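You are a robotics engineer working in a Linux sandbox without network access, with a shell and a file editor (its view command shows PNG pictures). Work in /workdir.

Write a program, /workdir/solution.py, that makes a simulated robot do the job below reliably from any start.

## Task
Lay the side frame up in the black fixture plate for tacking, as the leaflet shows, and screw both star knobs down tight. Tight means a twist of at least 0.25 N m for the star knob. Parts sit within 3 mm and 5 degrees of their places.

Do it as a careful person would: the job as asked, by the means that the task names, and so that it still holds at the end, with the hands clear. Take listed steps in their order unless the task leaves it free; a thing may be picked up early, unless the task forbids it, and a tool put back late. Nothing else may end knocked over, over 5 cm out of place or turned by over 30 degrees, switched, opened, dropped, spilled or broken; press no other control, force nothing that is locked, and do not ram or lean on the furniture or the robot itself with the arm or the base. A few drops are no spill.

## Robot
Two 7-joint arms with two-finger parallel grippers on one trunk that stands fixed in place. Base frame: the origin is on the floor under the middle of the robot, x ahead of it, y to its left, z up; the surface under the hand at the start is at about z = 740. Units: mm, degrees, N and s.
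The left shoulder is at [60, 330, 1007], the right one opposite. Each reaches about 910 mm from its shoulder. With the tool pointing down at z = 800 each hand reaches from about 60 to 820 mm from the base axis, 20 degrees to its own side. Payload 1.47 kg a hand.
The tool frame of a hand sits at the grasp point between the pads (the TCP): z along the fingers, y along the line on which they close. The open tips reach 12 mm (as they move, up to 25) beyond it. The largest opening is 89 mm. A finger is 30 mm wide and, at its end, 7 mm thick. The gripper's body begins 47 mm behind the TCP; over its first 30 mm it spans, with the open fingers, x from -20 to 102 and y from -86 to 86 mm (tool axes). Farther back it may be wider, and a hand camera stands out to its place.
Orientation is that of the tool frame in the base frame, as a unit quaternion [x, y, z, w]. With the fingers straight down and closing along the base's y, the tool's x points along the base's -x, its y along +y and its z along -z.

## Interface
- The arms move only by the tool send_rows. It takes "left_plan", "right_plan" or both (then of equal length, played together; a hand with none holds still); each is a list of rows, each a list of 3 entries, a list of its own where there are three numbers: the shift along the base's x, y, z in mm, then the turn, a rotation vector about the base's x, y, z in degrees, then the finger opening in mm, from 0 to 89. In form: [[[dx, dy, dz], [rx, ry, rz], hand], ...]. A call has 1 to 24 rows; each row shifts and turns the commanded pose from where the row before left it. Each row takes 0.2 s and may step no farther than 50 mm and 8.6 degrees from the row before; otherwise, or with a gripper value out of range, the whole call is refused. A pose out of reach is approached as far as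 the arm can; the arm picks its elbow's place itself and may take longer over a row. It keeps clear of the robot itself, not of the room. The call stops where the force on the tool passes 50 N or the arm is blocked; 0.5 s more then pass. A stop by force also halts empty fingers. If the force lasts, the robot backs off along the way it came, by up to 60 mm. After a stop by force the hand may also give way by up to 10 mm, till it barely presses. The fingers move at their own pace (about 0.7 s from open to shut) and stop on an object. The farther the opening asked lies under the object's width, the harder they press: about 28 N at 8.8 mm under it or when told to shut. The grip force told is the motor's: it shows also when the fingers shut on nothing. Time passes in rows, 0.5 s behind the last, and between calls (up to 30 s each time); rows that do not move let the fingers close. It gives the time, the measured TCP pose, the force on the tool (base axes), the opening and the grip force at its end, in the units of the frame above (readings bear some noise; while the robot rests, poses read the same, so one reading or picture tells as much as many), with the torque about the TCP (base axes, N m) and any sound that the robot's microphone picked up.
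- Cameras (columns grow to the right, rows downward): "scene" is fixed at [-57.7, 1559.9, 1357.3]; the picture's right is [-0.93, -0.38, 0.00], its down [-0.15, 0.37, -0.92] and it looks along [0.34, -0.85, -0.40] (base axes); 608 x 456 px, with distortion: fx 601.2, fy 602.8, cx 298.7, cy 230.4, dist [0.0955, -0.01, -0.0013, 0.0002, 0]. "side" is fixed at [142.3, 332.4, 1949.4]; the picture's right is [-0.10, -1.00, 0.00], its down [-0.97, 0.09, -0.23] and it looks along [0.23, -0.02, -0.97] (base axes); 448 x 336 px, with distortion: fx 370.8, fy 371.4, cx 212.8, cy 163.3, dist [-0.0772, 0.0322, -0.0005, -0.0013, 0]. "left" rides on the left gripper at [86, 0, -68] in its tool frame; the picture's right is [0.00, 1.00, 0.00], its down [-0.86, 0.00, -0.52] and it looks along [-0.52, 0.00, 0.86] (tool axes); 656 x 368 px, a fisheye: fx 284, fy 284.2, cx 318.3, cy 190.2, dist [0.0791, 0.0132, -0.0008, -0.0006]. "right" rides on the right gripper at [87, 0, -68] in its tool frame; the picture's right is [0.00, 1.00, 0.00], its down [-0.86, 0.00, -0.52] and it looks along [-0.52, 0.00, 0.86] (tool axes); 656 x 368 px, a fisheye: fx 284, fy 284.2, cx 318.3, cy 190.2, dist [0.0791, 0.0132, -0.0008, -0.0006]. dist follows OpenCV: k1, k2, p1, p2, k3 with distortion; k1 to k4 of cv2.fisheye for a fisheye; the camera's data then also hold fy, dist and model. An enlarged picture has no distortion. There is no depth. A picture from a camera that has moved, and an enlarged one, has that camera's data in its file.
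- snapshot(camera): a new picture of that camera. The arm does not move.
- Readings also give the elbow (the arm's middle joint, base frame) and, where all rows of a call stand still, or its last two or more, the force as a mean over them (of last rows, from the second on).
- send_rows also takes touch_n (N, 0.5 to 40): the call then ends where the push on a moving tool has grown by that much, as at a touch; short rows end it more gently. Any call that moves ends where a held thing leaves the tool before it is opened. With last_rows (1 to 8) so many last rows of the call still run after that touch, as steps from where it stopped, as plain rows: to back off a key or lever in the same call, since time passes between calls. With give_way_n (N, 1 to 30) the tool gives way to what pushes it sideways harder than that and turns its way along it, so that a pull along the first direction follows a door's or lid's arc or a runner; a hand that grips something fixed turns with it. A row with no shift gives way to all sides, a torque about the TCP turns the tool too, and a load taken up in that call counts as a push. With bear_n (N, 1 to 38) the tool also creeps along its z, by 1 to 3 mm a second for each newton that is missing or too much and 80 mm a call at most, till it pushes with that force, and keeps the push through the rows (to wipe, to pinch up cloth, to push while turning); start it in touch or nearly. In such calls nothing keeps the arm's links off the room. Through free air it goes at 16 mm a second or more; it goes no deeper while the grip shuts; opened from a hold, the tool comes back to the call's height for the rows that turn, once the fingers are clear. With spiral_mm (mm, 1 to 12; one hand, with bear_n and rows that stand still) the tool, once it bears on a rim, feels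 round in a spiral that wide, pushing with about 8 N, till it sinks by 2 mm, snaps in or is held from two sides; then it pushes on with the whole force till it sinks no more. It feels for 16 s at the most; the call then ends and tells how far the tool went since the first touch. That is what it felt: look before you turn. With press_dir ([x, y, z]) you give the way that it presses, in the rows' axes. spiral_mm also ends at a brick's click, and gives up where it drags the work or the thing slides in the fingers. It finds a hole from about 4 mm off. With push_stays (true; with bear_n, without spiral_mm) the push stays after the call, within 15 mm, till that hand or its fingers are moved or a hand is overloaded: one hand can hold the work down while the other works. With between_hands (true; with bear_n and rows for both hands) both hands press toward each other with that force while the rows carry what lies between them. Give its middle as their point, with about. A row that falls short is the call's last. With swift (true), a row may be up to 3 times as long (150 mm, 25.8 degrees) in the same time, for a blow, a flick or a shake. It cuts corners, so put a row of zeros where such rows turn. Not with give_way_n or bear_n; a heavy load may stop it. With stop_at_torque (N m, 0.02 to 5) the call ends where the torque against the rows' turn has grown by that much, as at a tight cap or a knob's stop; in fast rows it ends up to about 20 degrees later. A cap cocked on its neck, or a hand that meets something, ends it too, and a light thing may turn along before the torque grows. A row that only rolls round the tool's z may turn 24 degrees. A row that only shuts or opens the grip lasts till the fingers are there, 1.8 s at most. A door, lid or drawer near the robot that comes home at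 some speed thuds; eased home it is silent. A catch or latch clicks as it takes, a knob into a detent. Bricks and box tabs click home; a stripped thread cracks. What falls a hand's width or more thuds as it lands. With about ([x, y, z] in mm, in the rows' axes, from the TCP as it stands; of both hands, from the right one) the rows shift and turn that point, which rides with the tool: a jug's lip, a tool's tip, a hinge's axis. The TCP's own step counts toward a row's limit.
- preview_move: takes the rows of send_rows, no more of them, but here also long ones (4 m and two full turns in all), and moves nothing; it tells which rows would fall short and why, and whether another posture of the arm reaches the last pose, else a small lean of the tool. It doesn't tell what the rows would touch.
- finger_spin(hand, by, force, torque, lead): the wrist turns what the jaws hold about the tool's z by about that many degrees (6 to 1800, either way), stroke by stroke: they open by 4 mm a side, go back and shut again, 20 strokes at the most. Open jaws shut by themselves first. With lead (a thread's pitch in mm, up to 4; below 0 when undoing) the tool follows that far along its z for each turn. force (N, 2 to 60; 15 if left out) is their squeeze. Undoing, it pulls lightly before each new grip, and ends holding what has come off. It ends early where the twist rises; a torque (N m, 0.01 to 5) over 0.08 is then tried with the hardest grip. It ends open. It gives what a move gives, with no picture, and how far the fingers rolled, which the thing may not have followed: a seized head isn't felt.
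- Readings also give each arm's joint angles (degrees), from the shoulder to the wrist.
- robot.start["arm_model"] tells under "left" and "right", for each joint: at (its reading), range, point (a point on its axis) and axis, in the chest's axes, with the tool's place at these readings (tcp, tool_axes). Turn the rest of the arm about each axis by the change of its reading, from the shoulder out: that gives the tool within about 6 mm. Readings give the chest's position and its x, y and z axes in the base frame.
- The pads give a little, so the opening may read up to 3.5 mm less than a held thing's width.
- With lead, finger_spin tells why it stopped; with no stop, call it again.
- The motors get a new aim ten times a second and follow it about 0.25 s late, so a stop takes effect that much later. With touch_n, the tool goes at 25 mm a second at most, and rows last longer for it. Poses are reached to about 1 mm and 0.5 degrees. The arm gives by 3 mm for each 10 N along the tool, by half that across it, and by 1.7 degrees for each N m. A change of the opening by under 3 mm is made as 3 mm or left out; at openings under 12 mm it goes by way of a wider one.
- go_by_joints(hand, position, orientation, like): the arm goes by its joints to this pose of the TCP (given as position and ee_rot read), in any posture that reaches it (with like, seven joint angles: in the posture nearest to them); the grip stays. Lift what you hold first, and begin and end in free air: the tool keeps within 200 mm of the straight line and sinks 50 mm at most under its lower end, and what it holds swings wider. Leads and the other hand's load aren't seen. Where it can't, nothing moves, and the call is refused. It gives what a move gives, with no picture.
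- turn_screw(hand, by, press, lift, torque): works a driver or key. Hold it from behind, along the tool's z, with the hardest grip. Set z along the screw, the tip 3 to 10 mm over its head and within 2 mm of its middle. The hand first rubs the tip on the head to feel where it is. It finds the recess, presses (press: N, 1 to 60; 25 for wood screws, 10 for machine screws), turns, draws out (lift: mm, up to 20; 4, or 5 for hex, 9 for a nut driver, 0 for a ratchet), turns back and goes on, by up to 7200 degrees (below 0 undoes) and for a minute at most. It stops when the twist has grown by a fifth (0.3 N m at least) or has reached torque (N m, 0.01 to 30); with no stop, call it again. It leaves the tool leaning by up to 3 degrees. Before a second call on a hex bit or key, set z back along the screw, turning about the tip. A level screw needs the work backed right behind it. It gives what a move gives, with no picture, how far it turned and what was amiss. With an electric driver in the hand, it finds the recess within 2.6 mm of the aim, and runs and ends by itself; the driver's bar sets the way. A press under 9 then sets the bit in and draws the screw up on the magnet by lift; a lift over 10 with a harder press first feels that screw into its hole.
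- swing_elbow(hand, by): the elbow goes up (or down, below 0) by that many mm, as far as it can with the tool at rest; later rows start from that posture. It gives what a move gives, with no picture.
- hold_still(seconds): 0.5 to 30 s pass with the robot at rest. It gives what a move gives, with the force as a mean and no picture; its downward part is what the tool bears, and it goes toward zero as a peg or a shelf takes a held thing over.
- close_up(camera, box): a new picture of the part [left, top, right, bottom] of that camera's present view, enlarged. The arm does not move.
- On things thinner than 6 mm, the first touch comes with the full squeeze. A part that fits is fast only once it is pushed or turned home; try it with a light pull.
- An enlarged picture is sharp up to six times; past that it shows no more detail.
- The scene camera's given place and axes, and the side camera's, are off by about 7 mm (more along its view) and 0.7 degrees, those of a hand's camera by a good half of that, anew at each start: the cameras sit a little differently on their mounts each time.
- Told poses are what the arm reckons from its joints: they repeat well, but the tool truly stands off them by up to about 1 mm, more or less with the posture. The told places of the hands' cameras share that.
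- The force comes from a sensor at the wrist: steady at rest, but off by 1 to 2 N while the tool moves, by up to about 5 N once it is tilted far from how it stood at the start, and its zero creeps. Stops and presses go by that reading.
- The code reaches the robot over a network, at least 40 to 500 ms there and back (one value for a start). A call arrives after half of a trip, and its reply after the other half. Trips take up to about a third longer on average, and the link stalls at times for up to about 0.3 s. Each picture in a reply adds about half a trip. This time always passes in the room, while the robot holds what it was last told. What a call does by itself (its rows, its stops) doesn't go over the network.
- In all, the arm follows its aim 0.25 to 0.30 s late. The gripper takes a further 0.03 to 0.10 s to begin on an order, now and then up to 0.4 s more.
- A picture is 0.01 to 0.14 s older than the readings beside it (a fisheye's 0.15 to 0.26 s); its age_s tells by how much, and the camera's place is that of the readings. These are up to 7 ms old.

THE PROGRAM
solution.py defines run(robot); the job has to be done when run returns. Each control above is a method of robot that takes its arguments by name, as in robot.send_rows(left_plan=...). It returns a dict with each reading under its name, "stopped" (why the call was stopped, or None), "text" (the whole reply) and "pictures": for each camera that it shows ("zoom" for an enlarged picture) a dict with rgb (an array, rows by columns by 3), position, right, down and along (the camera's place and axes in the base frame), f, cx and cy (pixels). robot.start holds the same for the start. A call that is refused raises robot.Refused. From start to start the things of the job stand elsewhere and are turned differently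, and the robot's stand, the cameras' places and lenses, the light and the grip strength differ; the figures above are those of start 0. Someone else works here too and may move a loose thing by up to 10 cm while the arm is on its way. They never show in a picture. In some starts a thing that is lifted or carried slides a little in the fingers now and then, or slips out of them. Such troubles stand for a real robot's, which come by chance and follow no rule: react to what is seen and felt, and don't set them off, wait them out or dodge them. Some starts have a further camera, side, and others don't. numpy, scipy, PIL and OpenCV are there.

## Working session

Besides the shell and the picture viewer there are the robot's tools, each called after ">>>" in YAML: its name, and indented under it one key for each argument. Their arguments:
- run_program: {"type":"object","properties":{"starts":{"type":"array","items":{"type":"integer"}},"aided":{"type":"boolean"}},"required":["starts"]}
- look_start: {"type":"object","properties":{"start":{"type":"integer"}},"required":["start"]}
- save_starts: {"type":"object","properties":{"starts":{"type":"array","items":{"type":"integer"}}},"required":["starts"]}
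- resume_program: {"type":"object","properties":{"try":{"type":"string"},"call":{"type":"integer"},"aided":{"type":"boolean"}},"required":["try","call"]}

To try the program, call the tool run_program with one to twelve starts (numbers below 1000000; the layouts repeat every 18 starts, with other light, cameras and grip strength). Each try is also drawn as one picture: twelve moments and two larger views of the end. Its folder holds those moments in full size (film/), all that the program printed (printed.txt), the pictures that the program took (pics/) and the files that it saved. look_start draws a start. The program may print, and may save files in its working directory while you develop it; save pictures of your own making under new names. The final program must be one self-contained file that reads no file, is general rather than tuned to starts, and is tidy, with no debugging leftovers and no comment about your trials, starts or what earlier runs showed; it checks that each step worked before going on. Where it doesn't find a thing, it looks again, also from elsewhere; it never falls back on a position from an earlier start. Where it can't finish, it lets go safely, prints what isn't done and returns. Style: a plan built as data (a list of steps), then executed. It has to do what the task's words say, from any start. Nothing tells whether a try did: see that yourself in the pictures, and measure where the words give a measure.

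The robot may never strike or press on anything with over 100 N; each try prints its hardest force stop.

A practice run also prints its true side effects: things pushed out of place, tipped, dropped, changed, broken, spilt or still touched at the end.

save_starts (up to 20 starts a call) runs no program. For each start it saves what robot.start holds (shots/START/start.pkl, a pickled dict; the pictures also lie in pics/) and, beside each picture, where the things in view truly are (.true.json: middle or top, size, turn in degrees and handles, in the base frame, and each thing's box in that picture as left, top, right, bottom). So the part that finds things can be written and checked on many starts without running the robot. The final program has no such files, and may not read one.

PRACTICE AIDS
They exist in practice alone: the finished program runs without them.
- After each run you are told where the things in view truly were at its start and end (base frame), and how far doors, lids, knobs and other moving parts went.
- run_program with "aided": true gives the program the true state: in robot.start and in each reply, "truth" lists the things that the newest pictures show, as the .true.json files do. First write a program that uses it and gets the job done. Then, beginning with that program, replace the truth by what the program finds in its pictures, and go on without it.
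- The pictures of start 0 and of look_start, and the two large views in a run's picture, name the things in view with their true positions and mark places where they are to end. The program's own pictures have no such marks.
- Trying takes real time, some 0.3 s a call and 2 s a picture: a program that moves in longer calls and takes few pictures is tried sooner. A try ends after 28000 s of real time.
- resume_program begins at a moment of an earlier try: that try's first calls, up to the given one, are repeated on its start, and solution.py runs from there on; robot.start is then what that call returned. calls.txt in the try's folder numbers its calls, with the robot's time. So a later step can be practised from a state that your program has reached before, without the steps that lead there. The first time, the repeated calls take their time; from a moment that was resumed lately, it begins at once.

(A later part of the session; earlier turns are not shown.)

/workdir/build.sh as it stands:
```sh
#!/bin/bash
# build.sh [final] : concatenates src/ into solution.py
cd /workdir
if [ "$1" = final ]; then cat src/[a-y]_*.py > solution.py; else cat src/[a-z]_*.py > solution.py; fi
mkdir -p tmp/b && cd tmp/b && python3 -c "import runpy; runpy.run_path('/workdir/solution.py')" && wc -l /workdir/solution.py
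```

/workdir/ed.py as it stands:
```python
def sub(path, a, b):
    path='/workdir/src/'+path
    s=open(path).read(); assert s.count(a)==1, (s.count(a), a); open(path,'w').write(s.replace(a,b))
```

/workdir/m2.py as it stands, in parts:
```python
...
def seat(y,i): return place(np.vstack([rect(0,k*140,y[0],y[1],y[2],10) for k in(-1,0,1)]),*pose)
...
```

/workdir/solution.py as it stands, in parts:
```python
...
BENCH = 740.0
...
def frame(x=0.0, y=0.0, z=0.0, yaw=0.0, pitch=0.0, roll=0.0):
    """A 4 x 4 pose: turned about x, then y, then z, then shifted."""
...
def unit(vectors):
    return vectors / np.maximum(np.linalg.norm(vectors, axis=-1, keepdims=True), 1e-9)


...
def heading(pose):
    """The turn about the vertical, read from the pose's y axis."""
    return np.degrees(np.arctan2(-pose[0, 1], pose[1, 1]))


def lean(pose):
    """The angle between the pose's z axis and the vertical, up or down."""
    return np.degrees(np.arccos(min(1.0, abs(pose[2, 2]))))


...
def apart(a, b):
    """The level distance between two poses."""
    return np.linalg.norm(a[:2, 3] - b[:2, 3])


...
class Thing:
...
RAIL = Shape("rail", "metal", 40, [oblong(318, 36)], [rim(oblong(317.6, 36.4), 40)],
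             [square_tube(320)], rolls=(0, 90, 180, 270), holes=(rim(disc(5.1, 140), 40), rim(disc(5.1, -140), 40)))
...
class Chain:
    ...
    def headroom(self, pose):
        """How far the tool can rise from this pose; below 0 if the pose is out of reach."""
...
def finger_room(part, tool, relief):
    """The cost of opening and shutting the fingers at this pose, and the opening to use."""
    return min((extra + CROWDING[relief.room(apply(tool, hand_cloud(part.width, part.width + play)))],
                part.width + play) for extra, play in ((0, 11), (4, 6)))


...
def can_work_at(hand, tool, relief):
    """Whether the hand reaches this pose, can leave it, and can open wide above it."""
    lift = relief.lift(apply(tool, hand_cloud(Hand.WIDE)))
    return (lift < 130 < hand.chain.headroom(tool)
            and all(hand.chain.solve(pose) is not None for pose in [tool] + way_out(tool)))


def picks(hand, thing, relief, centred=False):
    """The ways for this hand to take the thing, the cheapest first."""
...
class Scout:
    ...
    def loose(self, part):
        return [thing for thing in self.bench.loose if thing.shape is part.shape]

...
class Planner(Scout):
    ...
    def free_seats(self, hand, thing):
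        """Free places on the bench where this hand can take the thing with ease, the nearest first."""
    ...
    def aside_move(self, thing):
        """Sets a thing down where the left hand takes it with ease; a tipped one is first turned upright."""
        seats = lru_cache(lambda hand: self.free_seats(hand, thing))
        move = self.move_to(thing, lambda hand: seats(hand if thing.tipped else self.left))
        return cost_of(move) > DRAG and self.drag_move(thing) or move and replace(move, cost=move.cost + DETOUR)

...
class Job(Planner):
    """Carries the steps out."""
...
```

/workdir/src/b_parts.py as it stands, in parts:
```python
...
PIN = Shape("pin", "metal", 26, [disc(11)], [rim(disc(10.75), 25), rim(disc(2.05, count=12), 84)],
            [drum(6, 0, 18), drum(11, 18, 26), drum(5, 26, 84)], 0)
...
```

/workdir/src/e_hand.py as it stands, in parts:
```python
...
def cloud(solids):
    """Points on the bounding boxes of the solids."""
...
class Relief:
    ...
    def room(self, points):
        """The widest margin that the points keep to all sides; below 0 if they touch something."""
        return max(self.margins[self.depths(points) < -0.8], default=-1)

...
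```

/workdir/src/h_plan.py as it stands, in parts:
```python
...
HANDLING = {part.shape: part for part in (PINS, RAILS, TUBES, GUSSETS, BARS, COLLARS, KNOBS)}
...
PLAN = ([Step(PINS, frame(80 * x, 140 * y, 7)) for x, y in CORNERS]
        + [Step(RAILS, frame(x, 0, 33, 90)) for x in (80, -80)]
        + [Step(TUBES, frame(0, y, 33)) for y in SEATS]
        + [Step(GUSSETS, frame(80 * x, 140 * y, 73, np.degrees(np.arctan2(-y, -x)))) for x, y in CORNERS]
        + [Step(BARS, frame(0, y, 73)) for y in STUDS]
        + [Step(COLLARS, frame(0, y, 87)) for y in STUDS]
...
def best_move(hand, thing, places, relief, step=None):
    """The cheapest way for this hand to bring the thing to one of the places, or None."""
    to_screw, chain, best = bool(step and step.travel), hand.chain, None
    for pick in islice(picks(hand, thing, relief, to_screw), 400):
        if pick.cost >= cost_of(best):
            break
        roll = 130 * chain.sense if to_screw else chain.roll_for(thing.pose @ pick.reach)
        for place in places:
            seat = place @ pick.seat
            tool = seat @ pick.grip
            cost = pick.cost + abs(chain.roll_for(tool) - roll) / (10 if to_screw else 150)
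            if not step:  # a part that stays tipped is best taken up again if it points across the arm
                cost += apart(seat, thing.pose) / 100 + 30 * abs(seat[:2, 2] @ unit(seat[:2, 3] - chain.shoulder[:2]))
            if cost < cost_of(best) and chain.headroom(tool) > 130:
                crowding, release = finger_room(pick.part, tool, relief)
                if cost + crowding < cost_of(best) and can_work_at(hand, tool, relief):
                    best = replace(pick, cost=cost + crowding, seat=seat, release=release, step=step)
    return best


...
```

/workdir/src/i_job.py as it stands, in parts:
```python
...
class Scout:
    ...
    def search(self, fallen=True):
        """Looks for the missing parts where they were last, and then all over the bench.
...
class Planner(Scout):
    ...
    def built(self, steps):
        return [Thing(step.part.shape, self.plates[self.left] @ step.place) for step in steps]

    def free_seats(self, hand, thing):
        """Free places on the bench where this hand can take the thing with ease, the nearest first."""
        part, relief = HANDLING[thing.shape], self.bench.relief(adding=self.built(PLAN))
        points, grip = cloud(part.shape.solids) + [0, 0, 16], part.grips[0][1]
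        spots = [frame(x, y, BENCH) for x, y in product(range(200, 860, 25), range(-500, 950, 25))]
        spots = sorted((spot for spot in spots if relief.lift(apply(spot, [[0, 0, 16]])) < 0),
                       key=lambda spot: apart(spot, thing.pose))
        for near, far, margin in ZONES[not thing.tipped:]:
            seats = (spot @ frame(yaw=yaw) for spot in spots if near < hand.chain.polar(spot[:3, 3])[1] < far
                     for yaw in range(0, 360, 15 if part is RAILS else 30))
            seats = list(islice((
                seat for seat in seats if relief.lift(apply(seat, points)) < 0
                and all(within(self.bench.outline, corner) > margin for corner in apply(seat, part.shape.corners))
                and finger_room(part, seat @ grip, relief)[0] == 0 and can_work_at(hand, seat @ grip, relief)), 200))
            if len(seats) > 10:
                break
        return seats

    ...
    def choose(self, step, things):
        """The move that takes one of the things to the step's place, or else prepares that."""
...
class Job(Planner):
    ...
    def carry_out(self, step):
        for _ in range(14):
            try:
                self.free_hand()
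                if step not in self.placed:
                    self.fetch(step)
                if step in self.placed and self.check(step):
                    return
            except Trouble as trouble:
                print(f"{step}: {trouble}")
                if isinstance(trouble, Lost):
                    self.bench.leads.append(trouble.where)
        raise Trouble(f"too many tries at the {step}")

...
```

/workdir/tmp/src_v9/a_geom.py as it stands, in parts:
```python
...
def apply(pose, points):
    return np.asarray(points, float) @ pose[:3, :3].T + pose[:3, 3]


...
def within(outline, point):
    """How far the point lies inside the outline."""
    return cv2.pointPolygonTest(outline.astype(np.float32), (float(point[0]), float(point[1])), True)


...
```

```bash
cd /workdir && cat src/z_debug.py | head -200; head -c 3000 runs/044_start144/trace.txt; ls runs/044_start144
```

```text
# ---- development hooks (not part of the final program)
import pickle as _pk, traceback as _tb, os as _os
np.set_printoptions(precision=2, suppress=True, linewidth=200)
_log = open("trace.txt", "w", buffering=1)
_views = open("views.pkl", "wb")
_state = {"t": 0, "n": 0, "calls": 0}
def dbg(*a): print(f"[{_state['t']:.0f}|{_state['calls']}]", *a, file=_log)
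def _p(p): return np.round(np.r_[p[:3, 3], heading(p), lean(p)], 1)
_note = Hand.note
def _n(h, r):
    _state["t"] = r.get("t", 0); _state["calls"] += 1; _state["text"] = r.get("text", "")
    try: return _note(h, r)
    finally: dbg("    .", h.side[0], _p(h.pose), "J", np.round(h.joints).astype(int), "F", r[h.side + "_wrist_force"], "M", r[h.side + "_moment"], "gap", h.gap, (r.get("stopped") or "")[:90], *([f"SOUND {r[k]}" for k in r if "sound" in k and r[k]]))
Hand.note = _n
_drive = Hand.drive
def _d(h, poses):
    try: _drive(h, poses)
    except Trouble as e:
        dbg("DRIVE", e, "goal", _p(poses[-1]), "n", len(poses), h.chain.solve(poses[-1])); raise
Hand.drive = _d
_send = Hand.send
def _s(h, poses, **o):
    r = _send(h, poses, **o)
    if not r and "bear_n" not in o and distance(h.pose, poses[-1]) >= 5: dbg("SHORT", _p(poses[-1]), len(poses), repr(_state["text"][-200:]))
    return r
Hand.send = _s
_vi = View.__init__
def _v(v, picture, tool, opening, mount):
    _vi(v, picture, tool, opening, mount); _state["calls"] += 1
    p = dict(picture); p["rgb"] = None; p["call"] = _state["calls"] - 2
    p["rgb"] = cv2.imencode(".png", picture["rgb"])[1]
    v.number = _state["n"]; _state["n"] += 1
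    _pk.dump((p, tool, opening, mount), _views); _views.flush(); dbg("VIEW", v.number)
View.__init__ = _v
def _wrap(cls, name, before=None, after=None):
    f = getattr(cls, name)
    def g(*a, **k):
        x = before(*a, **k) if before else None
        r = f(*a, **k)
        if after: after(x, r, *a, **k)
        return r
    setattr(cls, name, staticmethod(g) if isinstance(cls.__dict__[name], staticmethod) else g)
def _six(m): return np.r_[m[:3, 3], turn_of(m)]
_fits = open("fits.pkl", "wb")
_fit = fit
def fit(views, edges, pose, spread, about=None):
    r = _fit(views, edges, pose, spread)
    who = _tb.extract_stack(limit=3)[-2].name
    if who == "confirm": who = _tb.extract_stack(limit=4)[-3].name
    if who in ("refit", "measure_slide", "sight"):
        a = pose if about is None else about
        name = [k for k, v in globals().items() if isinstance(v, Shape) and v.edges is edges][0]
        dbg("FIT", who, name, "view", views[0].number, "d", _six(inverse(a) @ r @ inverse(pose) @ a), "sup", np.array(support(views, edges, r)))
        _pk.dump((who, name, views[0].number, pose, r, spread, about), _fits); _fits.flush()
    return r
_wrap(Job, "carry_out", lambda j, s: dbg("STEP", s))
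_ti = Trouble.__init__
def _t(e, m, *a): Exception.__init__(e, m); dbg("TROUBLE", m)
Trouble.__init__ = _t
def _m(j, r): dbg("MOVE", r.thing.shape.name, r.hand.side, "direct" if r.step else "ASIDE", round(r.cost, 1), "pick", _p(r.thing.pose @ r.reach), r.opening, "put", _p(r.seat @ r.grip), r.release)
_wrap(Job, "pick", _m)
_wrap(Job, "drag", lambda j, r: dbg("DRAG", r.thing.shape.name, r.hand.side, _p(r.thing.pose), "to", _p(r.seat), "tool", _p(r.thing.pose @ r.reach)))
_wrap(Hand, "lower", None, lambda x, r, h, seat: dbg("LOWER", h.part.shape.name, r, "off", _six(inverse(seat) @ h.pose @ h.held)))
_wrap(Hand, "screw_down", lambda *a: _state["calls"], lambda x, r, h, f, t: dbg("SCREW", _state["calls"] - x, h.pose[2, 3] - f))
def _state_dump(j):
    dbg("SURVEY", [_p(p) for p in j.plates.values()], [h.mount for h in j.hands], {s.name: n for s, n in j.missing().items()})
    _pk.dump(dict(fixed=[(t.shape.name, t.pose) for t in j.bench.fixed], loose=[(t.shape.name, t.pose) for t in j.bench.loose], outline=j.bench.outline,
                  plates=list(j.plates.values()), mounts=[h.mount for h in j.hands], start={k: v for k, v in j.left.robot.start.items() if k != "pictures"}), open("bench.pkl", "wb"))
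_wrap(Scout, "survey", None, lambda x, r, j: _state_dump(j))
_scores = []
_examine = examine
def examine(*a):
    r = _examine(*a); _scores.append(round(float(r[0]), 2)); return r
_wrap(Bench, "find", lambda *a: _scores.clear(), lambda x, r, b, v, s, *a: dbg("FIND", s.name, [tuple(np.round(_p(t.pose)[[0, 1, 3]]).tolist()) for t in r], sorted(_scores)[::-1][:6]))
_wrap(Bench, "strike_off", lambda b, v: list(b.loose), lambda x, r, b, v: [dbg("STRUCK", t.shape.name, _p(t.pose)) for t in x if t not in b.loose])
def _truth(r):
    tr = r.get("truth")
    if isinstance(tr, dict): tr = tr.get("things", tr)
    return tr
_look = Hand.look
class _Spy:
    def __init__(s, r): s.__dict__["r"] = r
    def __getattr__(s, n):
        f = getattr(s.r, n)
        if n != "close_up": return f
        def g(**k):
            r = f(**k); _state["truth"] = _truth(r); return r
        return g
_fallen = open("fallen.pkl", "wb")
_any = fit_any_pose
def _ff(b, views, shape, spot): _state["things"] = [(t.shape.name, t.pose) for t in b.fixed + b.loose]; _state["outline"] = b.outline
_wrap(Bench, "find_fallen", _ff)
def fit_any_pose(views, masks, shape, relief, centre):
    pose, s = _any(views, masks, shape, relief, centre)
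    mid = apply(pose, shape.middle); tr = _state.get("truth") or []
    t = min(tr, key=lambda t: np.linalg.norm(np.array(t["centre"]) - mid), default={})
    dbg("ANY", shape.name, [v.number for v in views], "spot", centre, "sure", round(s, 2), "mid", mid, "z", pose[:3, 2], "truth", t.get("name"), t.get("centre"), t.get("tilt"))
    _pk.dump((shape.name, [v.number for v in views], centre, _state["things"], _state["outline"], pose, s, tr), _fallen); _fallen.flush()
    return pose, s
DROP = {"rail": 1}
DROP2 = 0
_lower = Hand.lower
def _lw(h, seat):
    key = ("seat", _state.get("step"))
    if key not in _dropped:
        _dropped.add(key)
        if _rng.random() < DROP2:
            name = h.part.shape.name; h.send([raised(h.pose, _rng.uniform(0, 12)) @ frame(*_rng.normal(size=2) * 0.7)]); h.release(h.part.width + 8)
            dbg("INJECTED at seat", name, _p(h.pose))
            raise Lost(f"the {name} was dropped over its seat for a test", h.pose)
    return _lower(h, seat)
Hand.lower = _lw
TUBE_OFF = 0
KNOB_OFF = 0
PIN_OFF = 0
def _off(j, h, seat):
    key = ("off", _state.get("step"))
    if h.part is KNOBS and KNOB_OFF and key not in _dropped:
        _dropped.add(key); h.held = h.held @ frame(yaw=_rng.uniform(0, 360)) @ frame(KNOB_OFF); h.held[:3, :3] = DOWN[:3, :3]; dbg("OFFSET knob", h.held[:3, 3])
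    if h.part is PINS and PIN_OFF and key not in _dropped:
        _dropped.add(key); d = np.array([_rng.choice([-1, 1]) * _rng.uniform(1.5, 4), _rng.normal() * 0.8, 0]) * (_rng.random() < 0.7); s = _rng.uniform(13, 22) * (_rng.random() < 0.5)
        h.held = h.held @ frame(d[0], d[1], s); dbg("OFFSET pin", d, s)
    if h.part is TUBES and TUBE_OFF:
        d = TUBE_OFF * _rng.choice([-1, 1]); h.held = h.held @ frame(-d); dbg("OFFSET", d * seat[0, 0])
_wrap(Job, "put", _off)
_wrap(Hand, "is_fast", lambda h: h.pose[2, 3], lambda x, r, h: dbg("FAST", r, round(h.pose[2, 3] - x, 1)))
_wrap(Hand, "bearing_side", None, lambda x, r, h: dbg("BEARS", r))
_wrap(Bench, "strange_spot", None, lambda x, r, b, v, s, c, but: dbg("SPOT", s.name, [w.number for w in v], r))
_rng = np.random.default_rng()
_dropped = set()
_drive2 = Hand.drive
def _dd(h, poses):
    key = _state.get("step")
    if h.part and len(poses) > 6 and key not in _dropped and "travel" in [f.name for f in _tb.extract_stack(limit=3)]:
        _dropped.add(key)
        if _rng.random() < DROP.get(h.part.shape.name, 0):
            legs = zip([h.pose] + poses, poses); poses = [p for a, b in legs for p in h.line(a, b)]
            n = int(_rng.integers(1, len(poses))); name = h.part.shape.name
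            if n > 8: _drive2(h, poses[:n - 8]); poses = poses[n - 8:]; n = 8
            seq = poses[:n + 2]; w = h.part.width
            rows = [[(b[:3, 3] - a[:3, 3]).tolist(), turn_of(b @ inverse(a)).tolist(), float(h.opening if k < n - 2 else w + 8)] for k, (a, b) in enumerate(zip([h.pose] + seq, seq))]
            h.part = None; h.opening = w + 8
            h.note(h.robot.send_rows(**{h.side + "_plan": rows}))
            dbg("INJECTED", name, _p(h.pose))
            raise Lost(f"the {name} was dropped for a test", h.pose)
    _drive2(h, poses)
Hand.drive = _dd
_wrap(Job, "carry_out", lambda j, s: _state.update(step=s))
_run = run
def run(robot):
    try: _run(_Spy(robot))
    except Exception:
        dbg(_tb.format_exc()); print("CRASH", _tb.format_exc()[-400:])
_wrap(Hand, "weigh", None, lambda x, r, h, tare: dbg("WEIGH", round((h.moment - tare) @ h.pose[:3, 1], 2)))
_wrap(Hand, "is_tight", None, lambda x, r, h, tare: dbg("TIGHT", r, round(h.moment[2] - tare[2], 2)))
_wrap(Hand, "is_caught", None, lambda x, r, h: dbg("CAUGHT", r))
RAILDROP = 0.3
_drive3 = Hand.drive
def _rd(h, poses):
    key = ("rail", _state.get("step"))
    if RAILDROP and h.part is RAILS and len(poses) > 4 and key not in _dropped and _tb.extract_stack(limit=2)[0].name == "travel":
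        _dropped.add(key)
        if _rng.random() > RAILDROP: return _drive3(h, poses)
        _dropped.add(key[1])
        n = int(_rng.integers(1, len(poses))); _drive3(h, poses[:n]); level = h.pose
        roll = _rng.choice([-1, 1]) * _rng.uniform(25, 50)
        try:
            if roll: _drive3(h, [raised(level, 12), raised(level, 25) @ frame(roll=roll)])
        except Lost: raise
        except Trouble: pass
        h.release(80); h.send([h.pose] * 3); where = h.pose
        _drive3(h, [raised(level, 70)])
        dbg("INJECTED rail", roll, _p(where))
        raise Lost("the rail was dropped for a test", where)
    _drive3(h, poses)
Hand.drive = _rd
UPTO = 1
FLIP = 2
_sh = shows_holes
def shows_holes(*a):
    _state["flips"] = _state.get("flips", 0) + 1
    return _state["flips"] > FLIP and _sh(*a)
if UPTO:
    _carry = Job.carry_out
    def _c(j, s):
        if s in PLAN[:UPTO]: _carry(j, s)
    Job.carry_out = _c
_wrap(Bench, "thing_at", None, lambda x, r, b, v, s, p: r.tipped and dbg("TIPPED", s.name, _p(r.pose), "z", r.pose[:3, 2], [w.number for w in v]))
[0|1]     . l [ 370.9  277.5 1131.9    0.1    0.1] J [  83  -49  -40  115  -30  104 -134] F [0.0, 0.0, 0.0] M [0.0, 0.0, 0.0] gap 88.8 
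[0|2]     . r [ 492.9 -102.8 1037.     0.1    0.1] J [  16    2   11  103    0   75 -152] F [0.0, 0.0, 0.0] M [0.0, 0.0, 0.0] gap 88.8 
[6|3]     . r [ 299.3 -639.8 1069.4 -130.2    0.3] J [-24 -19 -24 118  -8  80 -95] F [0.4, 0.1, 0.0] M [0.0, 0.05, 0.0] gap 88.8 
[12|4]     . l [ 540.2  143.2 1107.6 -178.4   22.3] J [ 50  -9 -23 110 -16  60  34] F [0.0, 0.1, 0.0] M [-0.02, 0.0, -0.01] gap 88.8 
[14|5]     . l [ 491.1  191.7 1097.9 -102.6   30.4] J [ 47   1 -14  98 -28  93 112] F [0.1, -0.2, 0.2] M [0.03, 0.01, 0.01] gap 88.8 
[14|6] VIEW 0
[19|7]     . l [481.6 457.7 911.5 -37.9   0.3] J [ 21  -2 -37 128  -2  53 127] F [0.2, 0.1, 0.1] M [-0.01, 0.02, 0.0] gap 88.8 
[21|8]     . l [481.6 457.6 911.5 -37.9   0.3] J [ -6  -2 -11 128  -1  53 126] F [0.1, 0.1, 0.1] M [-0.01, 0.0, -0.01] gap 88.8 
[21|9]     . l [481.7 457.7 911.7 -37.9   0.3] J [ -6  -2 -11 128  -1  53 126] F [0.1, 0.0, 0.1] M [0.0, 0.0, -0.01] gap 88.8 
[21|10] VIEW 1
[25|11]     . l [ 405.   445.6  916.4 -123.3   10.1] J [ -1 -23 -14 150 -17  46  54] F [0.1, -0.1, 0.0] M [0.02, 0.01, 0.0] gap 88.8 
[25|12] VIEW 2
[28|13]     . l [416.5 303.8 913.2 176.   30.8] J [ 15 -37 -18 170 -28  16  19] F [0.0, 0.3, 0.1] M [-0.04, 0.0, -0.03] gap 88.8 
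[29|14]     . l [416.4 303.5 913.6 176.2  30.9] J [  5 -36  -2 171  -3  14   2] F [0.0, 0.1, 0.2] M [-0.01, 0.0, -0.02] gap 88.8 
[30|15]     . l [416.3 303.6 913.3 176.2  30.9] J [  5 -36  -2 171  -3  14   2] F [0.0, 0.2, 0.1] M [-0.02, -0.01, -0.02] gap 88.8 
[30|16] VIEW 3
[33|17]     . l [402.  156.7 917.  114.5  10.1] J [ 36 -19 -12 147   4  44 -44] F [0.0, 0.4, 0.2] M [-0.04, -0.01, 0.0] gap 88.8 
[33|18] VIEW 4
[37|19]     . l [478.5 149.9 910.5  30.7   0.2] J [  41    1  -18  126    0   53 -126] F [-0.1, 0.1, 0.1] M [0.0, -0.02, 0.01] gap 88.8 
[38|20]     . l [478.4 149.8 910.5  30.7   0.2] J [  41    1  -18  126    0   53 -126] F [-0.1, -0.1, 0.1] M [0.01, -0.02, 0.0] gap 88.8 
[39|21]     . l [478.4 149.8 910.5  30.7   0.2] J [  41    1  -18  126    0   53 -126] F [-0.1, 0.0, 0.0] M [0.01, -0.02, 0.0] gap 88.8 
[39|22] VIEW 5
[46|23]     . l [ 252.5  469.4 1087.1  147.8   30.8] J [-17 -63 -28 144   3  82 -66] F [0.2, 0.4, 0.1] M [-0.04, 0.02, -0.04] gap 88.8 
[48|24]     . l [ 252.6  469.4 1087.   147.6   30.6] J [-64 -51  -2 142  28  93 -97] F [0.0, 0.4, 0.2] M [-0.05, 0.01, -0.03] gap 88.8 
[48|25]     . l [ 252.4  469.4 1087.1  147.6   30.6] J [-64 -51  -2 142  28  93 -97] F [0.0, 0.4, 0.2] M [-0.05, 0.0, -0.03] gap 88.8 
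[48|26] VIEW 6
[52|27]     . l [ 314.7  746.2 1086.7 -121.1   31.2] J [-97 -25  34 129  23  42 -16] F [0.2, -0.4, 0.1] M [0.05, 0.03, 0.02] gap 88.8 
[54|28]     . l [ 314.7  746.3 1086.7 -121.1   31.7] J [-57 -21  -1 130  -1  39   1] F [0.0, -0.3, 0.0] M [0.05, 0.0, 0.01] gap 88.8 
[55|29]     . l [ 314.7  746.4 1086.8 -121.1   31.2] J [-57 -20  -1 130  -2  39   2] F [0.1, -0.3,bench.pkl
calls.txt
fallen.pkl
film
film.png
fits.pkl
pics
printed.txt
solution.py
trace.txt
views.pkl
```

```bash
cd /workdir && ./build.sh final >/dev/null; cp solution.py tmp/sol_cur.py; cat > t56.py <<'EOF'
import sys, pickle, numpy as np, time
sys.path.insert(0,'tmp')
import importlib
S = importlib.import_module('sol_cur')
from sol_cur import *
np.set_printoptions(precision=1, suppress=True, linewidth=200)
def P(p): return np.round(np.r_[p[:3, 3], heading(p), lean(p)], 1)
shapes = {v.name: v for v in vars(S).values() if isinstance(v, Shape)}
class R:
    class Refused(Exception): pass
def load(run):
    b = pickle.load(open(f'runs/{run}/bench.pkl','rb'))
    r = R(); r.start = b['start']
    j = Job(r)
    j.bench.fixed = [Thing(shapes[n], p) for n,p in b['fixed']]
    j.bench.loose = [Thing(shapes[n], p) for n,p in b['loose']]
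    j.bench.outline = b['outline']
    j.plates = dict(zip(j.hands, b['plates']))
    return j
if __name__ == '__main__':
    j = load('044_start144')
    print(j.bench.outline.T)
    for t in j.bench.fixed + j.bench.loose: print(t.shape.name, P(t.pose))
    j.bench.loose = [t for t in j.bench.loose if t.shape is not RAIL]
    j.bench.loose.append(Thing(RAIL, frame(414,725,BENCH,-1)))
    for x,y,h in ((475.8,914.3,0.1),(625.5,675.9,30.1),(413,864.9,28.1)):
        pose = frame(x,y,760,h) @ frame(roll=90)
        t = Thing(RAIL, pose, tipped=True)
        j.bench.loose.append(t)
        seats = j.free_seats(j.left, t)
        print('at', P(pose), 'seats', len(seats))
        relief = j.bench.relief(without=[t])
        pk = list(islice(picks(j.left, t, relief), 400))
        print(len(pk), [(round(m.cost,1), round(lean(m.seat))) for m in pk[:30]])
        for m in pk:
            if 30 < lean(m.seat) < 60:
                ok = []
                for s in seats:
                    tool = s @ m.seat @ m.grip
                    ok.append((j.left.chain.headroom(tool) > 130, finger_room(m.part, tool, relief)[0] < np.inf, can_work_at(j.left, tool, relief)))
                ok = np.array(ok)
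                print('  right', round(m.cost,1), P(t.pose@m.reach), ok.sum(0), ok.all(1).sum())
        m = j.aside_move(t); print('move', m.cost, P(t.pose@m.reach), P(m.seat@m.grip))
        j.bench.loose.remove(t)
EOF
python3 t56.py
```

```text
[[ 980.  976.  940.  900.  876.  860.  744.  268.  204.  192.  184.  184.  192.  216.  228.  268.  768.  772.  880.  968.  980.]
 [ 848.  876.  924.  976. 1000. 1004. 1004. 1000.  996.  984.  -60. -100. -340. -384. -396. -400. -408. -408. -404. -396. -384.]]
arm's column [ 59.9 330.1 740.   -0.    0. ]
arm's column [  59.9 -329.9  740.    -0.     0. ]
fixture plate [455.5 299.8 740.    0.1   0. ]
leaflet [645.3 425.2 740.   -5.1   0. ]
pin rack [528.7 -28.  740.  -89.7   0. ]
rail [413.1 748.1 760.   -1.2  90. ]
rail [392.2 836.2 760.   -8.1  90. ]
cross tube [ 254.6 -173.4  740.   -69.1    0. ]
cross tube [282.4  54.1 740.  -23.7   0. ]
cross tube [318.2 -33.6 740.    5.3   0. ]
gusset [424.5 515.9 740.  130.6   0. ]
gusset [586.6 533.7 740.  135.2   0. ]
gusset [273.2 283.2 740.  -18.5   0. ]
gusset [253.8 577.5 740.   -3.6   0. ]
clamp bar [418.7  -3.2 740.   84.8   0. ]
clamp bar [471.8 -54.6 740.   86.9   0. ]
collar [285.4 376.8 740.   -0.    0. ]
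collar [457.3 650.2 740.   -0.    0. ]
star knob [302.1 449.7 740.  -31.6   0. ]
star knob [284.2 168.2 740.   19.    0. ]
pin [359.5 -89.7 740.   -0.    0. ]
pin [ 376.  -133.3  740.    -0.     0. ]
pin [641.1  16.9 740.   -0.    0. ]
pin [ 650.9 -132.5  740.    -0.     0. ]
at [475.8 914.3 760.    0.1  90. ] seats 81
100 [(np.float64(32.4), 39), (np.float64(33.1), 39), (np.float64(38.4), 39), (np.float64(39.1), 39), (np.float64(39.1), 39), (np.float64(39.8), 39), (np.float64(45.1), 39), (np.float64(45.5), 90), (np.float64(45.8), 39), (np.float64(46.3), 90), (np.float64(46.8), 90), (np.float64(46.8), 90), (np.float64(47.5), 90), (np.float64(47.5), 90), (np.float64(51.5), 90), (np.float64(52.2), 90), (np.float64(52.3), 90), (np.float64(52.8), 90), (np.float64(52.8), 90), (np.float64(52.9), 90), (np.float64(53.5), 90), (np.float64(53.5), 90), (np.float64(53.5), 90), (np.float64(53.5), 90), (np.float64(53.5), 90), (np.float64(53.5), 90), (np.float64(54.1), 90), (np.float64(54.1), 90), (np.float64(54.1), 90), (np.float64(54.1), 90)]
  right 32.4 [ 475.8  894.3  786.  -179.9    0. ] [41 48  8] 6
  right 33.1 [475.8 894.3 786.    0.1   0. ] [41 49 17] 0
  right 38.4 [ 475.8  894.3  792.  -179.9    0. ] [41 47  8] 4
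  right 39.1 [ 455.8  894.3  786.  -179.9    0. ] [41 53  8] 7
  right 39.1 [475.8 894.3 792.    0.1   0. ] [41 47 17] 0
  right 39.8 [455.8 894.3 786.    0.1   0. ] [41 50 17] 0
  right 45.1 [ 455.8  894.3  792.  -179.9    0. ] [41 48  8] 4
  right 45.8 [455.8 894.3 792.    0.1   0. ] [41 46 17] 0
move 64.94542138616254 [ 475.8  894.3  780.  -179.9    0. ] [ 635.   657.7  780.  -150.     0. ]
at [625.5 675.9 760.   30.1  90. ] seats 20
54 [(np.float64(31.9), 39), (np.float64(37.9), 39), (np.float64(38.5), 39), (np.float64(44.5), 39), (np.float64(47.5), 39), (np.float64(50.0), 90), (np.float64(51.0), 90), (np.float64(51.3), 90), (np.float64(51.3), 90), (np.float64(51.7), 90), (np.float64(52.3), 90), (np.float64(52.3), 90), (np.float64(52.9), 90), (np.float64(52.9), 90), (np.float64(52.9), 90), (np.float64(52.9), 90), (np.float64(53.5), 90), (np.float64(53.5), 90), (np.float64(53.5), 39), (np.float64(54.2), 90), (np.float64(54.2), 90), (np.float64(57.7), 90), (np.float64(58.3), 90), (np.float64(58.9), 90), (np.float64(58.9), 90), (np.float64(58.9), 90), (np.float64(58.9), 90), (np.float64(59.6), 90), (np.float64(59.6), 90), (np.float64(59.6), 90)]
  right 31.9 [ 635.5  658.6  786.  -149.9    0. ] [10 13  0] 0
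  right 37.9 [ 635.5  658.6  792.  -149.9    0. ] [10 10  0] 0
  right 38.5 [ 618.2  648.6  786.  -149.9    0. ] [10 12  0] 0
  right 44.5 [ 618.2  648.6  792.  -149.9    0. ] [10 11  0] 0
  right 47.5 [ 652.8  668.6  786.  -149.9    0. ] [10 12  0] 0
  right 53.5 [ 652.8  668.6  792.  -149.9    0. ] [10 11  0] 0
move 80.50628716020488 [ 627.8  654.1  784.4 -149.9   20. ] [ 436.5  833.6  839.5 -145.     0. ]
at [413.  864.9 760.   28.1  90. ] seats 47
148 [(np.float64(32.1), 39), (np.float64(33.4), 39), (np.float64(38.1), 39), (np.float64(38.8), 39), (np.float64(38.8), 39), (np.float64(39.4), 39), (np.float64(40.1), 39), (np.float64(40.1), 39), (np.float64(44.8), 39), (np.float64(44.8), 39), (np.float64(45.3), 90), (np.float64(46.1), 39), (np.float64(46.1), 39), (np.float64(46.5), 90), (np.float64(46.5), 90), (np.float64(46.5), 90), (np.float64(46.5), 90), (np.float64(46.5), 90), (np.float64(47.8), 90), (np.float64(47.8), 90), (np.float64(47.8), 90), (np.float64(47.8), 90), (np.float64(51.3), 90), (np.float64(51.9), 90), (np.float64(51.9), 90), (np.float64(52.5), 90), (np.float64(52.5), 90), (np.float64(52.5), 90), (np.float64(52.5), 90), (np.float64(52.5), 90)]
  right 32.1 [ 422.4  847.3  786.  -151.9    0. ] [24 31  8] 6
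  right 33.4 [422.4 847.3 786.   28.1   0. ] [24 32  0] 0
  right 38.1 [ 422.4  847.3  792.  -151.9    0. ] [24 30  8] 4
  right 38.8 [ 440.1  856.7  786.  -151.9    0. ] [24 35  8] 6
  right 38.8 [ 404.8  837.8  786.  -151.9    0. ] [24 36  8] 7
  right 39.4 [422.4 847.3 792.   28.1   0. ] [24 30  0] 0
  right 40.1 [404.8 837.8 786.   28.1   0. ] [24 33  0] 0
  right 40.1 [440.1 856.7 786.   28.1   0. ] [24 34  0] 0
  right 44.8 [ 440.1  856.7  792.  -151.9    0. ] [24 34  8] 5
  right 44.8 [ 404.8  837.8  792.  -151.9    0. ] [24 31  8] 4
  right 46.1 [404.8 837.8 792.   28.1   0. ] [24 29  0] 0
  right 46.1 [440.1 856.7 792.   28.1   0. ] [24 32  0] 0
move 64.52769269196818 [ 422.4  847.3  780.  -151.9    0. ] [ 635.   657.7  780.  -150.     0. ]
```

View /workdir/runs/044_start144/film.png

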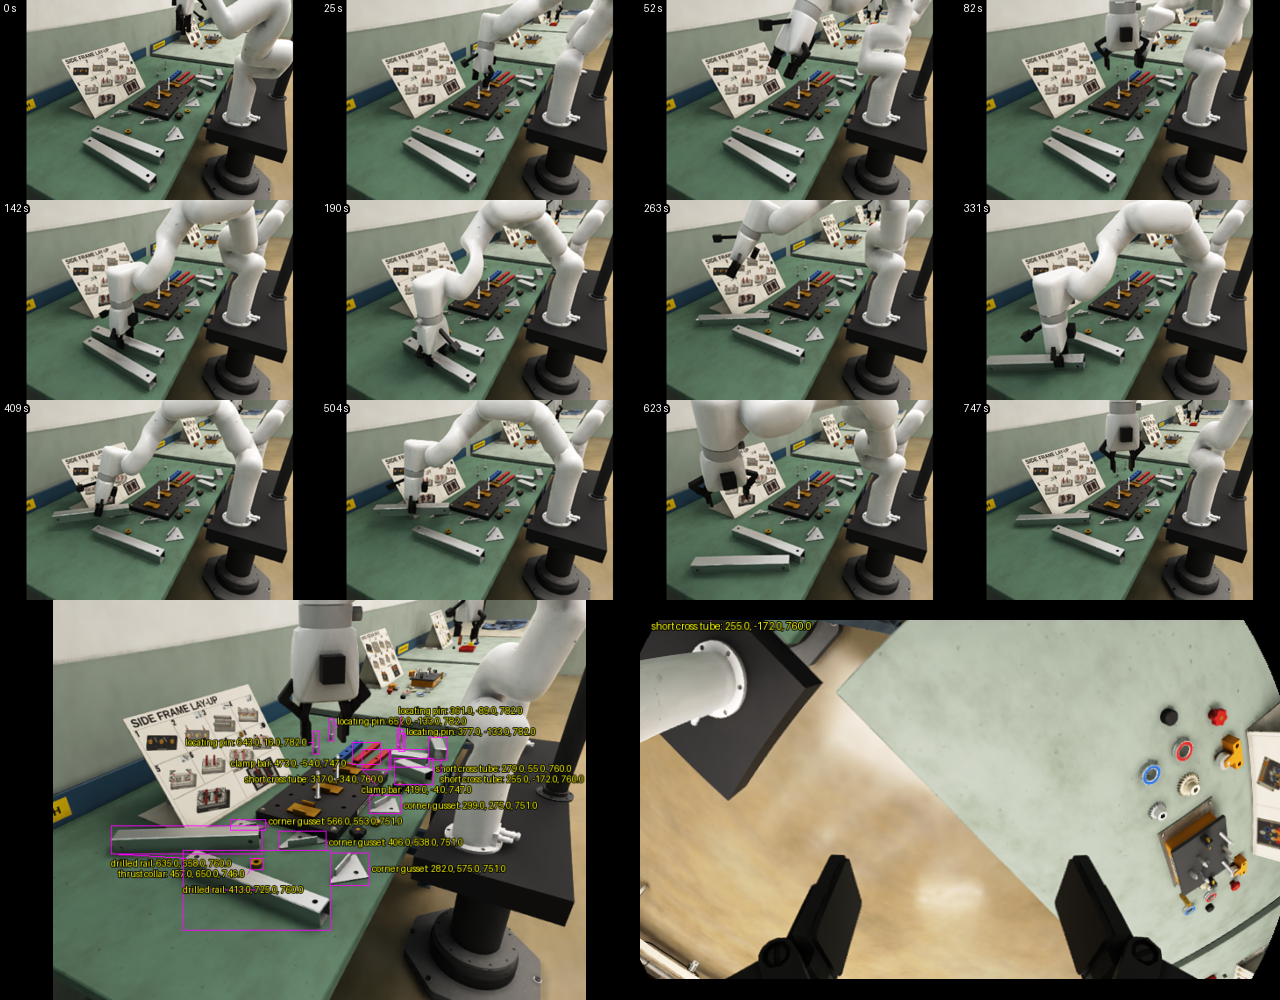

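```bash
cd /workdir && cat > t57.py <<'EOF'
import sys, glob, re
from multiprocessing import Pool
from t56 import *
runs = {}
for f in sorted(glob.glob('runs/*/bench.pkl')):
    n = int(re.search(r'start(\d+)', f).group(1)); r = f.split('/')[1]
    try:
        j = load(r)
        if len(j.bench.loose) == 19 and all(lean(t.pose) < 1 for t in j.bench.loose): runs[n % 18] = r
    except Exception as e: pass
def case(a):
    lay, k = a
    j = load(runs[lay]); rng = np.random.default_rng(100*lay + k)
    done = PLAN[:4 + k % 2]
    j.bench.fixed += j.built(done)
    rails = [t for t in j.bench.loose if t.shape is RAIL]
    j.bench.loose = [t for t in j.bench.loose if t.shape is not PIN and t not in rails[:1 + k % 2]]
    relief = j.bench.relief()
    for _ in range(4000):
        s = rng.uniform(0, 1); c = rails[0].pose[:2, 3] * s + (1 - s) * j.plates[j.left][:2, 3] + rng.normal(size=2) * 60
        pose = frame(*c, 760, rng.uniform(0, 360)) @ frame(roll=90) @ frame(z=-20)
        pts = apply(pose, cloud(RAIL.solids))
        if relief.room(pts + [0, 0, 2]) >= 0 and min(within(j.bench.outline, p) for p in apply(pose, RAIL.corners)) > 0: break
    else: return lay, k, None, []
    t = Thing(RAIL, pose, tipped=True); j.bench.loose.append(t); log = []
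    for n in range(6):
        m = j.choose(PLAN[4], [t])
        if not m: return lay, k, P(pose), log + ['none']
        if m.thing is not t:
            log.append(f'clear {m.thing.shape.name}'); m.thing.pose = m.seat; continue
        if m.part and lean(m.seat) < 60: return lay, k, P(pose), log + [f'right {m.cost:.0f}']
        log.append(f"{'move' if m.part else 'drag'} {m.cost:.0f}"); t.pose = m.seat
    return lay, k, P(pose), log + ['LOOP']
if __name__ == '__main__':
    print(len(runs))
    with Pool(8) as p:
        res = p.map(case, [(l, k) for l in runs for k in range(4)], 1)
    for r in res:
        if len(r[3]) != 1 or 'none' in r[3]: print(r)
    print(sum(len(r[3]) == 1 and 'none' not in r[3] for r in res), len(res))
EOF
nproc; time python3 t57.py
```

```text
2
18
(7, 2, array([371.3, 658.3, 760. , -14.6,  90. ]), ['move 82', 'right 62'])
(10, 2, array([434.4, 682.3, 760. , -16.2,  90. ]), ['drag 155', 'right 60'])
(15, 0, array([544.4, 683.2, 760. ,   2. ,  90. ]), ['drag 155', 'right 55'])
69 72
real	4m19.311s
user	8m13.206s
sys	0m5.283s
```

```bash
cd /workdir && cat > tmp/e1.py <<'EOF'
from ed import sub
sub('h_plan.py', """            if not step:  # a part that stays tipped is best taken up again if it points across the arm
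                cost += apart(seat, thing.pose) / 100 + 30 * abs(seat[:2, 2] @ unit(seat[:2, 3] - chain.shoulder[:2]))
""", """            cost += 0 if step else apart(seat, thing.pose) / 100
            if lean(seat) > 60:  # a part that stays tipped is best taken up again if it points across the arm
                cost += 30 * abs(seat[:2, 2] @ unit(seat[:2, 3] - chain.shoulder[:2]))
""")
sub('i_job.py', """        part, relief = HANDLING[thing.shape], self.bench.relief(adding=self.built(PLAN))
""", """        part, relief = HANDLING[thing.shape], self.bench.relief([thing] if thing.tipped else [], self.built(PLAN))
""")
EOF
PYTHONPATH=. python3 tmp/e1.py && ./build.sh final && cp solution.py tmp/sol_cur.py && python3 t56.py | grep -E '^(at|move)'; time python3 t57.py
```

```text
1926 /workdir/solution.py
at [475.8 914.3 760.    0.1  90. ] seats 20
move 57.09587410623504 [455.8 894.3 786.    0.1   0. ] [ 446.3  847.8  783.  -165.    51. ]
at [625.5 675.9 760.   30.1  90. ] seats 20
move 80.50628716020486 [ 627.8  654.1  784.4 -149.9   20. ] [ 436.5  833.6  839.5 -145.     0. ]
at [413.  864.9 760.   28.1  90. ] seats 20
move 56.91980652013489 [404.8 837.8 786.   28.1   0. ] [ 446.3  847.8  783.  -165.    51. ]
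18
(10, 2, array([434.4, 682.3, 760. , -16.2,  90. ]), ['drag 155', 'right 48'])
(15, 0, array([544.4, 683.2, 760. ,   2. ,  90. ]), ['drag 155', 'right 46'])
70 72
real	3m48.936s
user	7m12.112s
sys	0m5.014s
```

```bash
cd /workdir && cat > tmp/e2.py <<'EOF'
from ed import sub
sub('i_job.py', "for _ in range(14):", "for _ in range(20):")
sub('z_debug.py', 'DROP = {"rail": 1}', 'DROP = {"pin":0.12,"rail":0.35,"cross tube":0.15,"gusset":0.12,"clamp bar":0.2,"collar":0.2,"star knob":0.2}')
sub('z_debug.py', 'RAILDROP = 0.3', 'RAILDROP = 0')
sub('z_debug.py', 'UPTO = 1', 'UPTO = 0')
sub('z_debug.py', 'FLIP = 2', 'FLIP = 0')
EOF
PYTHONPATH=. python3 tmp/e2.py && ./build.sh
```

```text
2116 /workdir/solution.py
```

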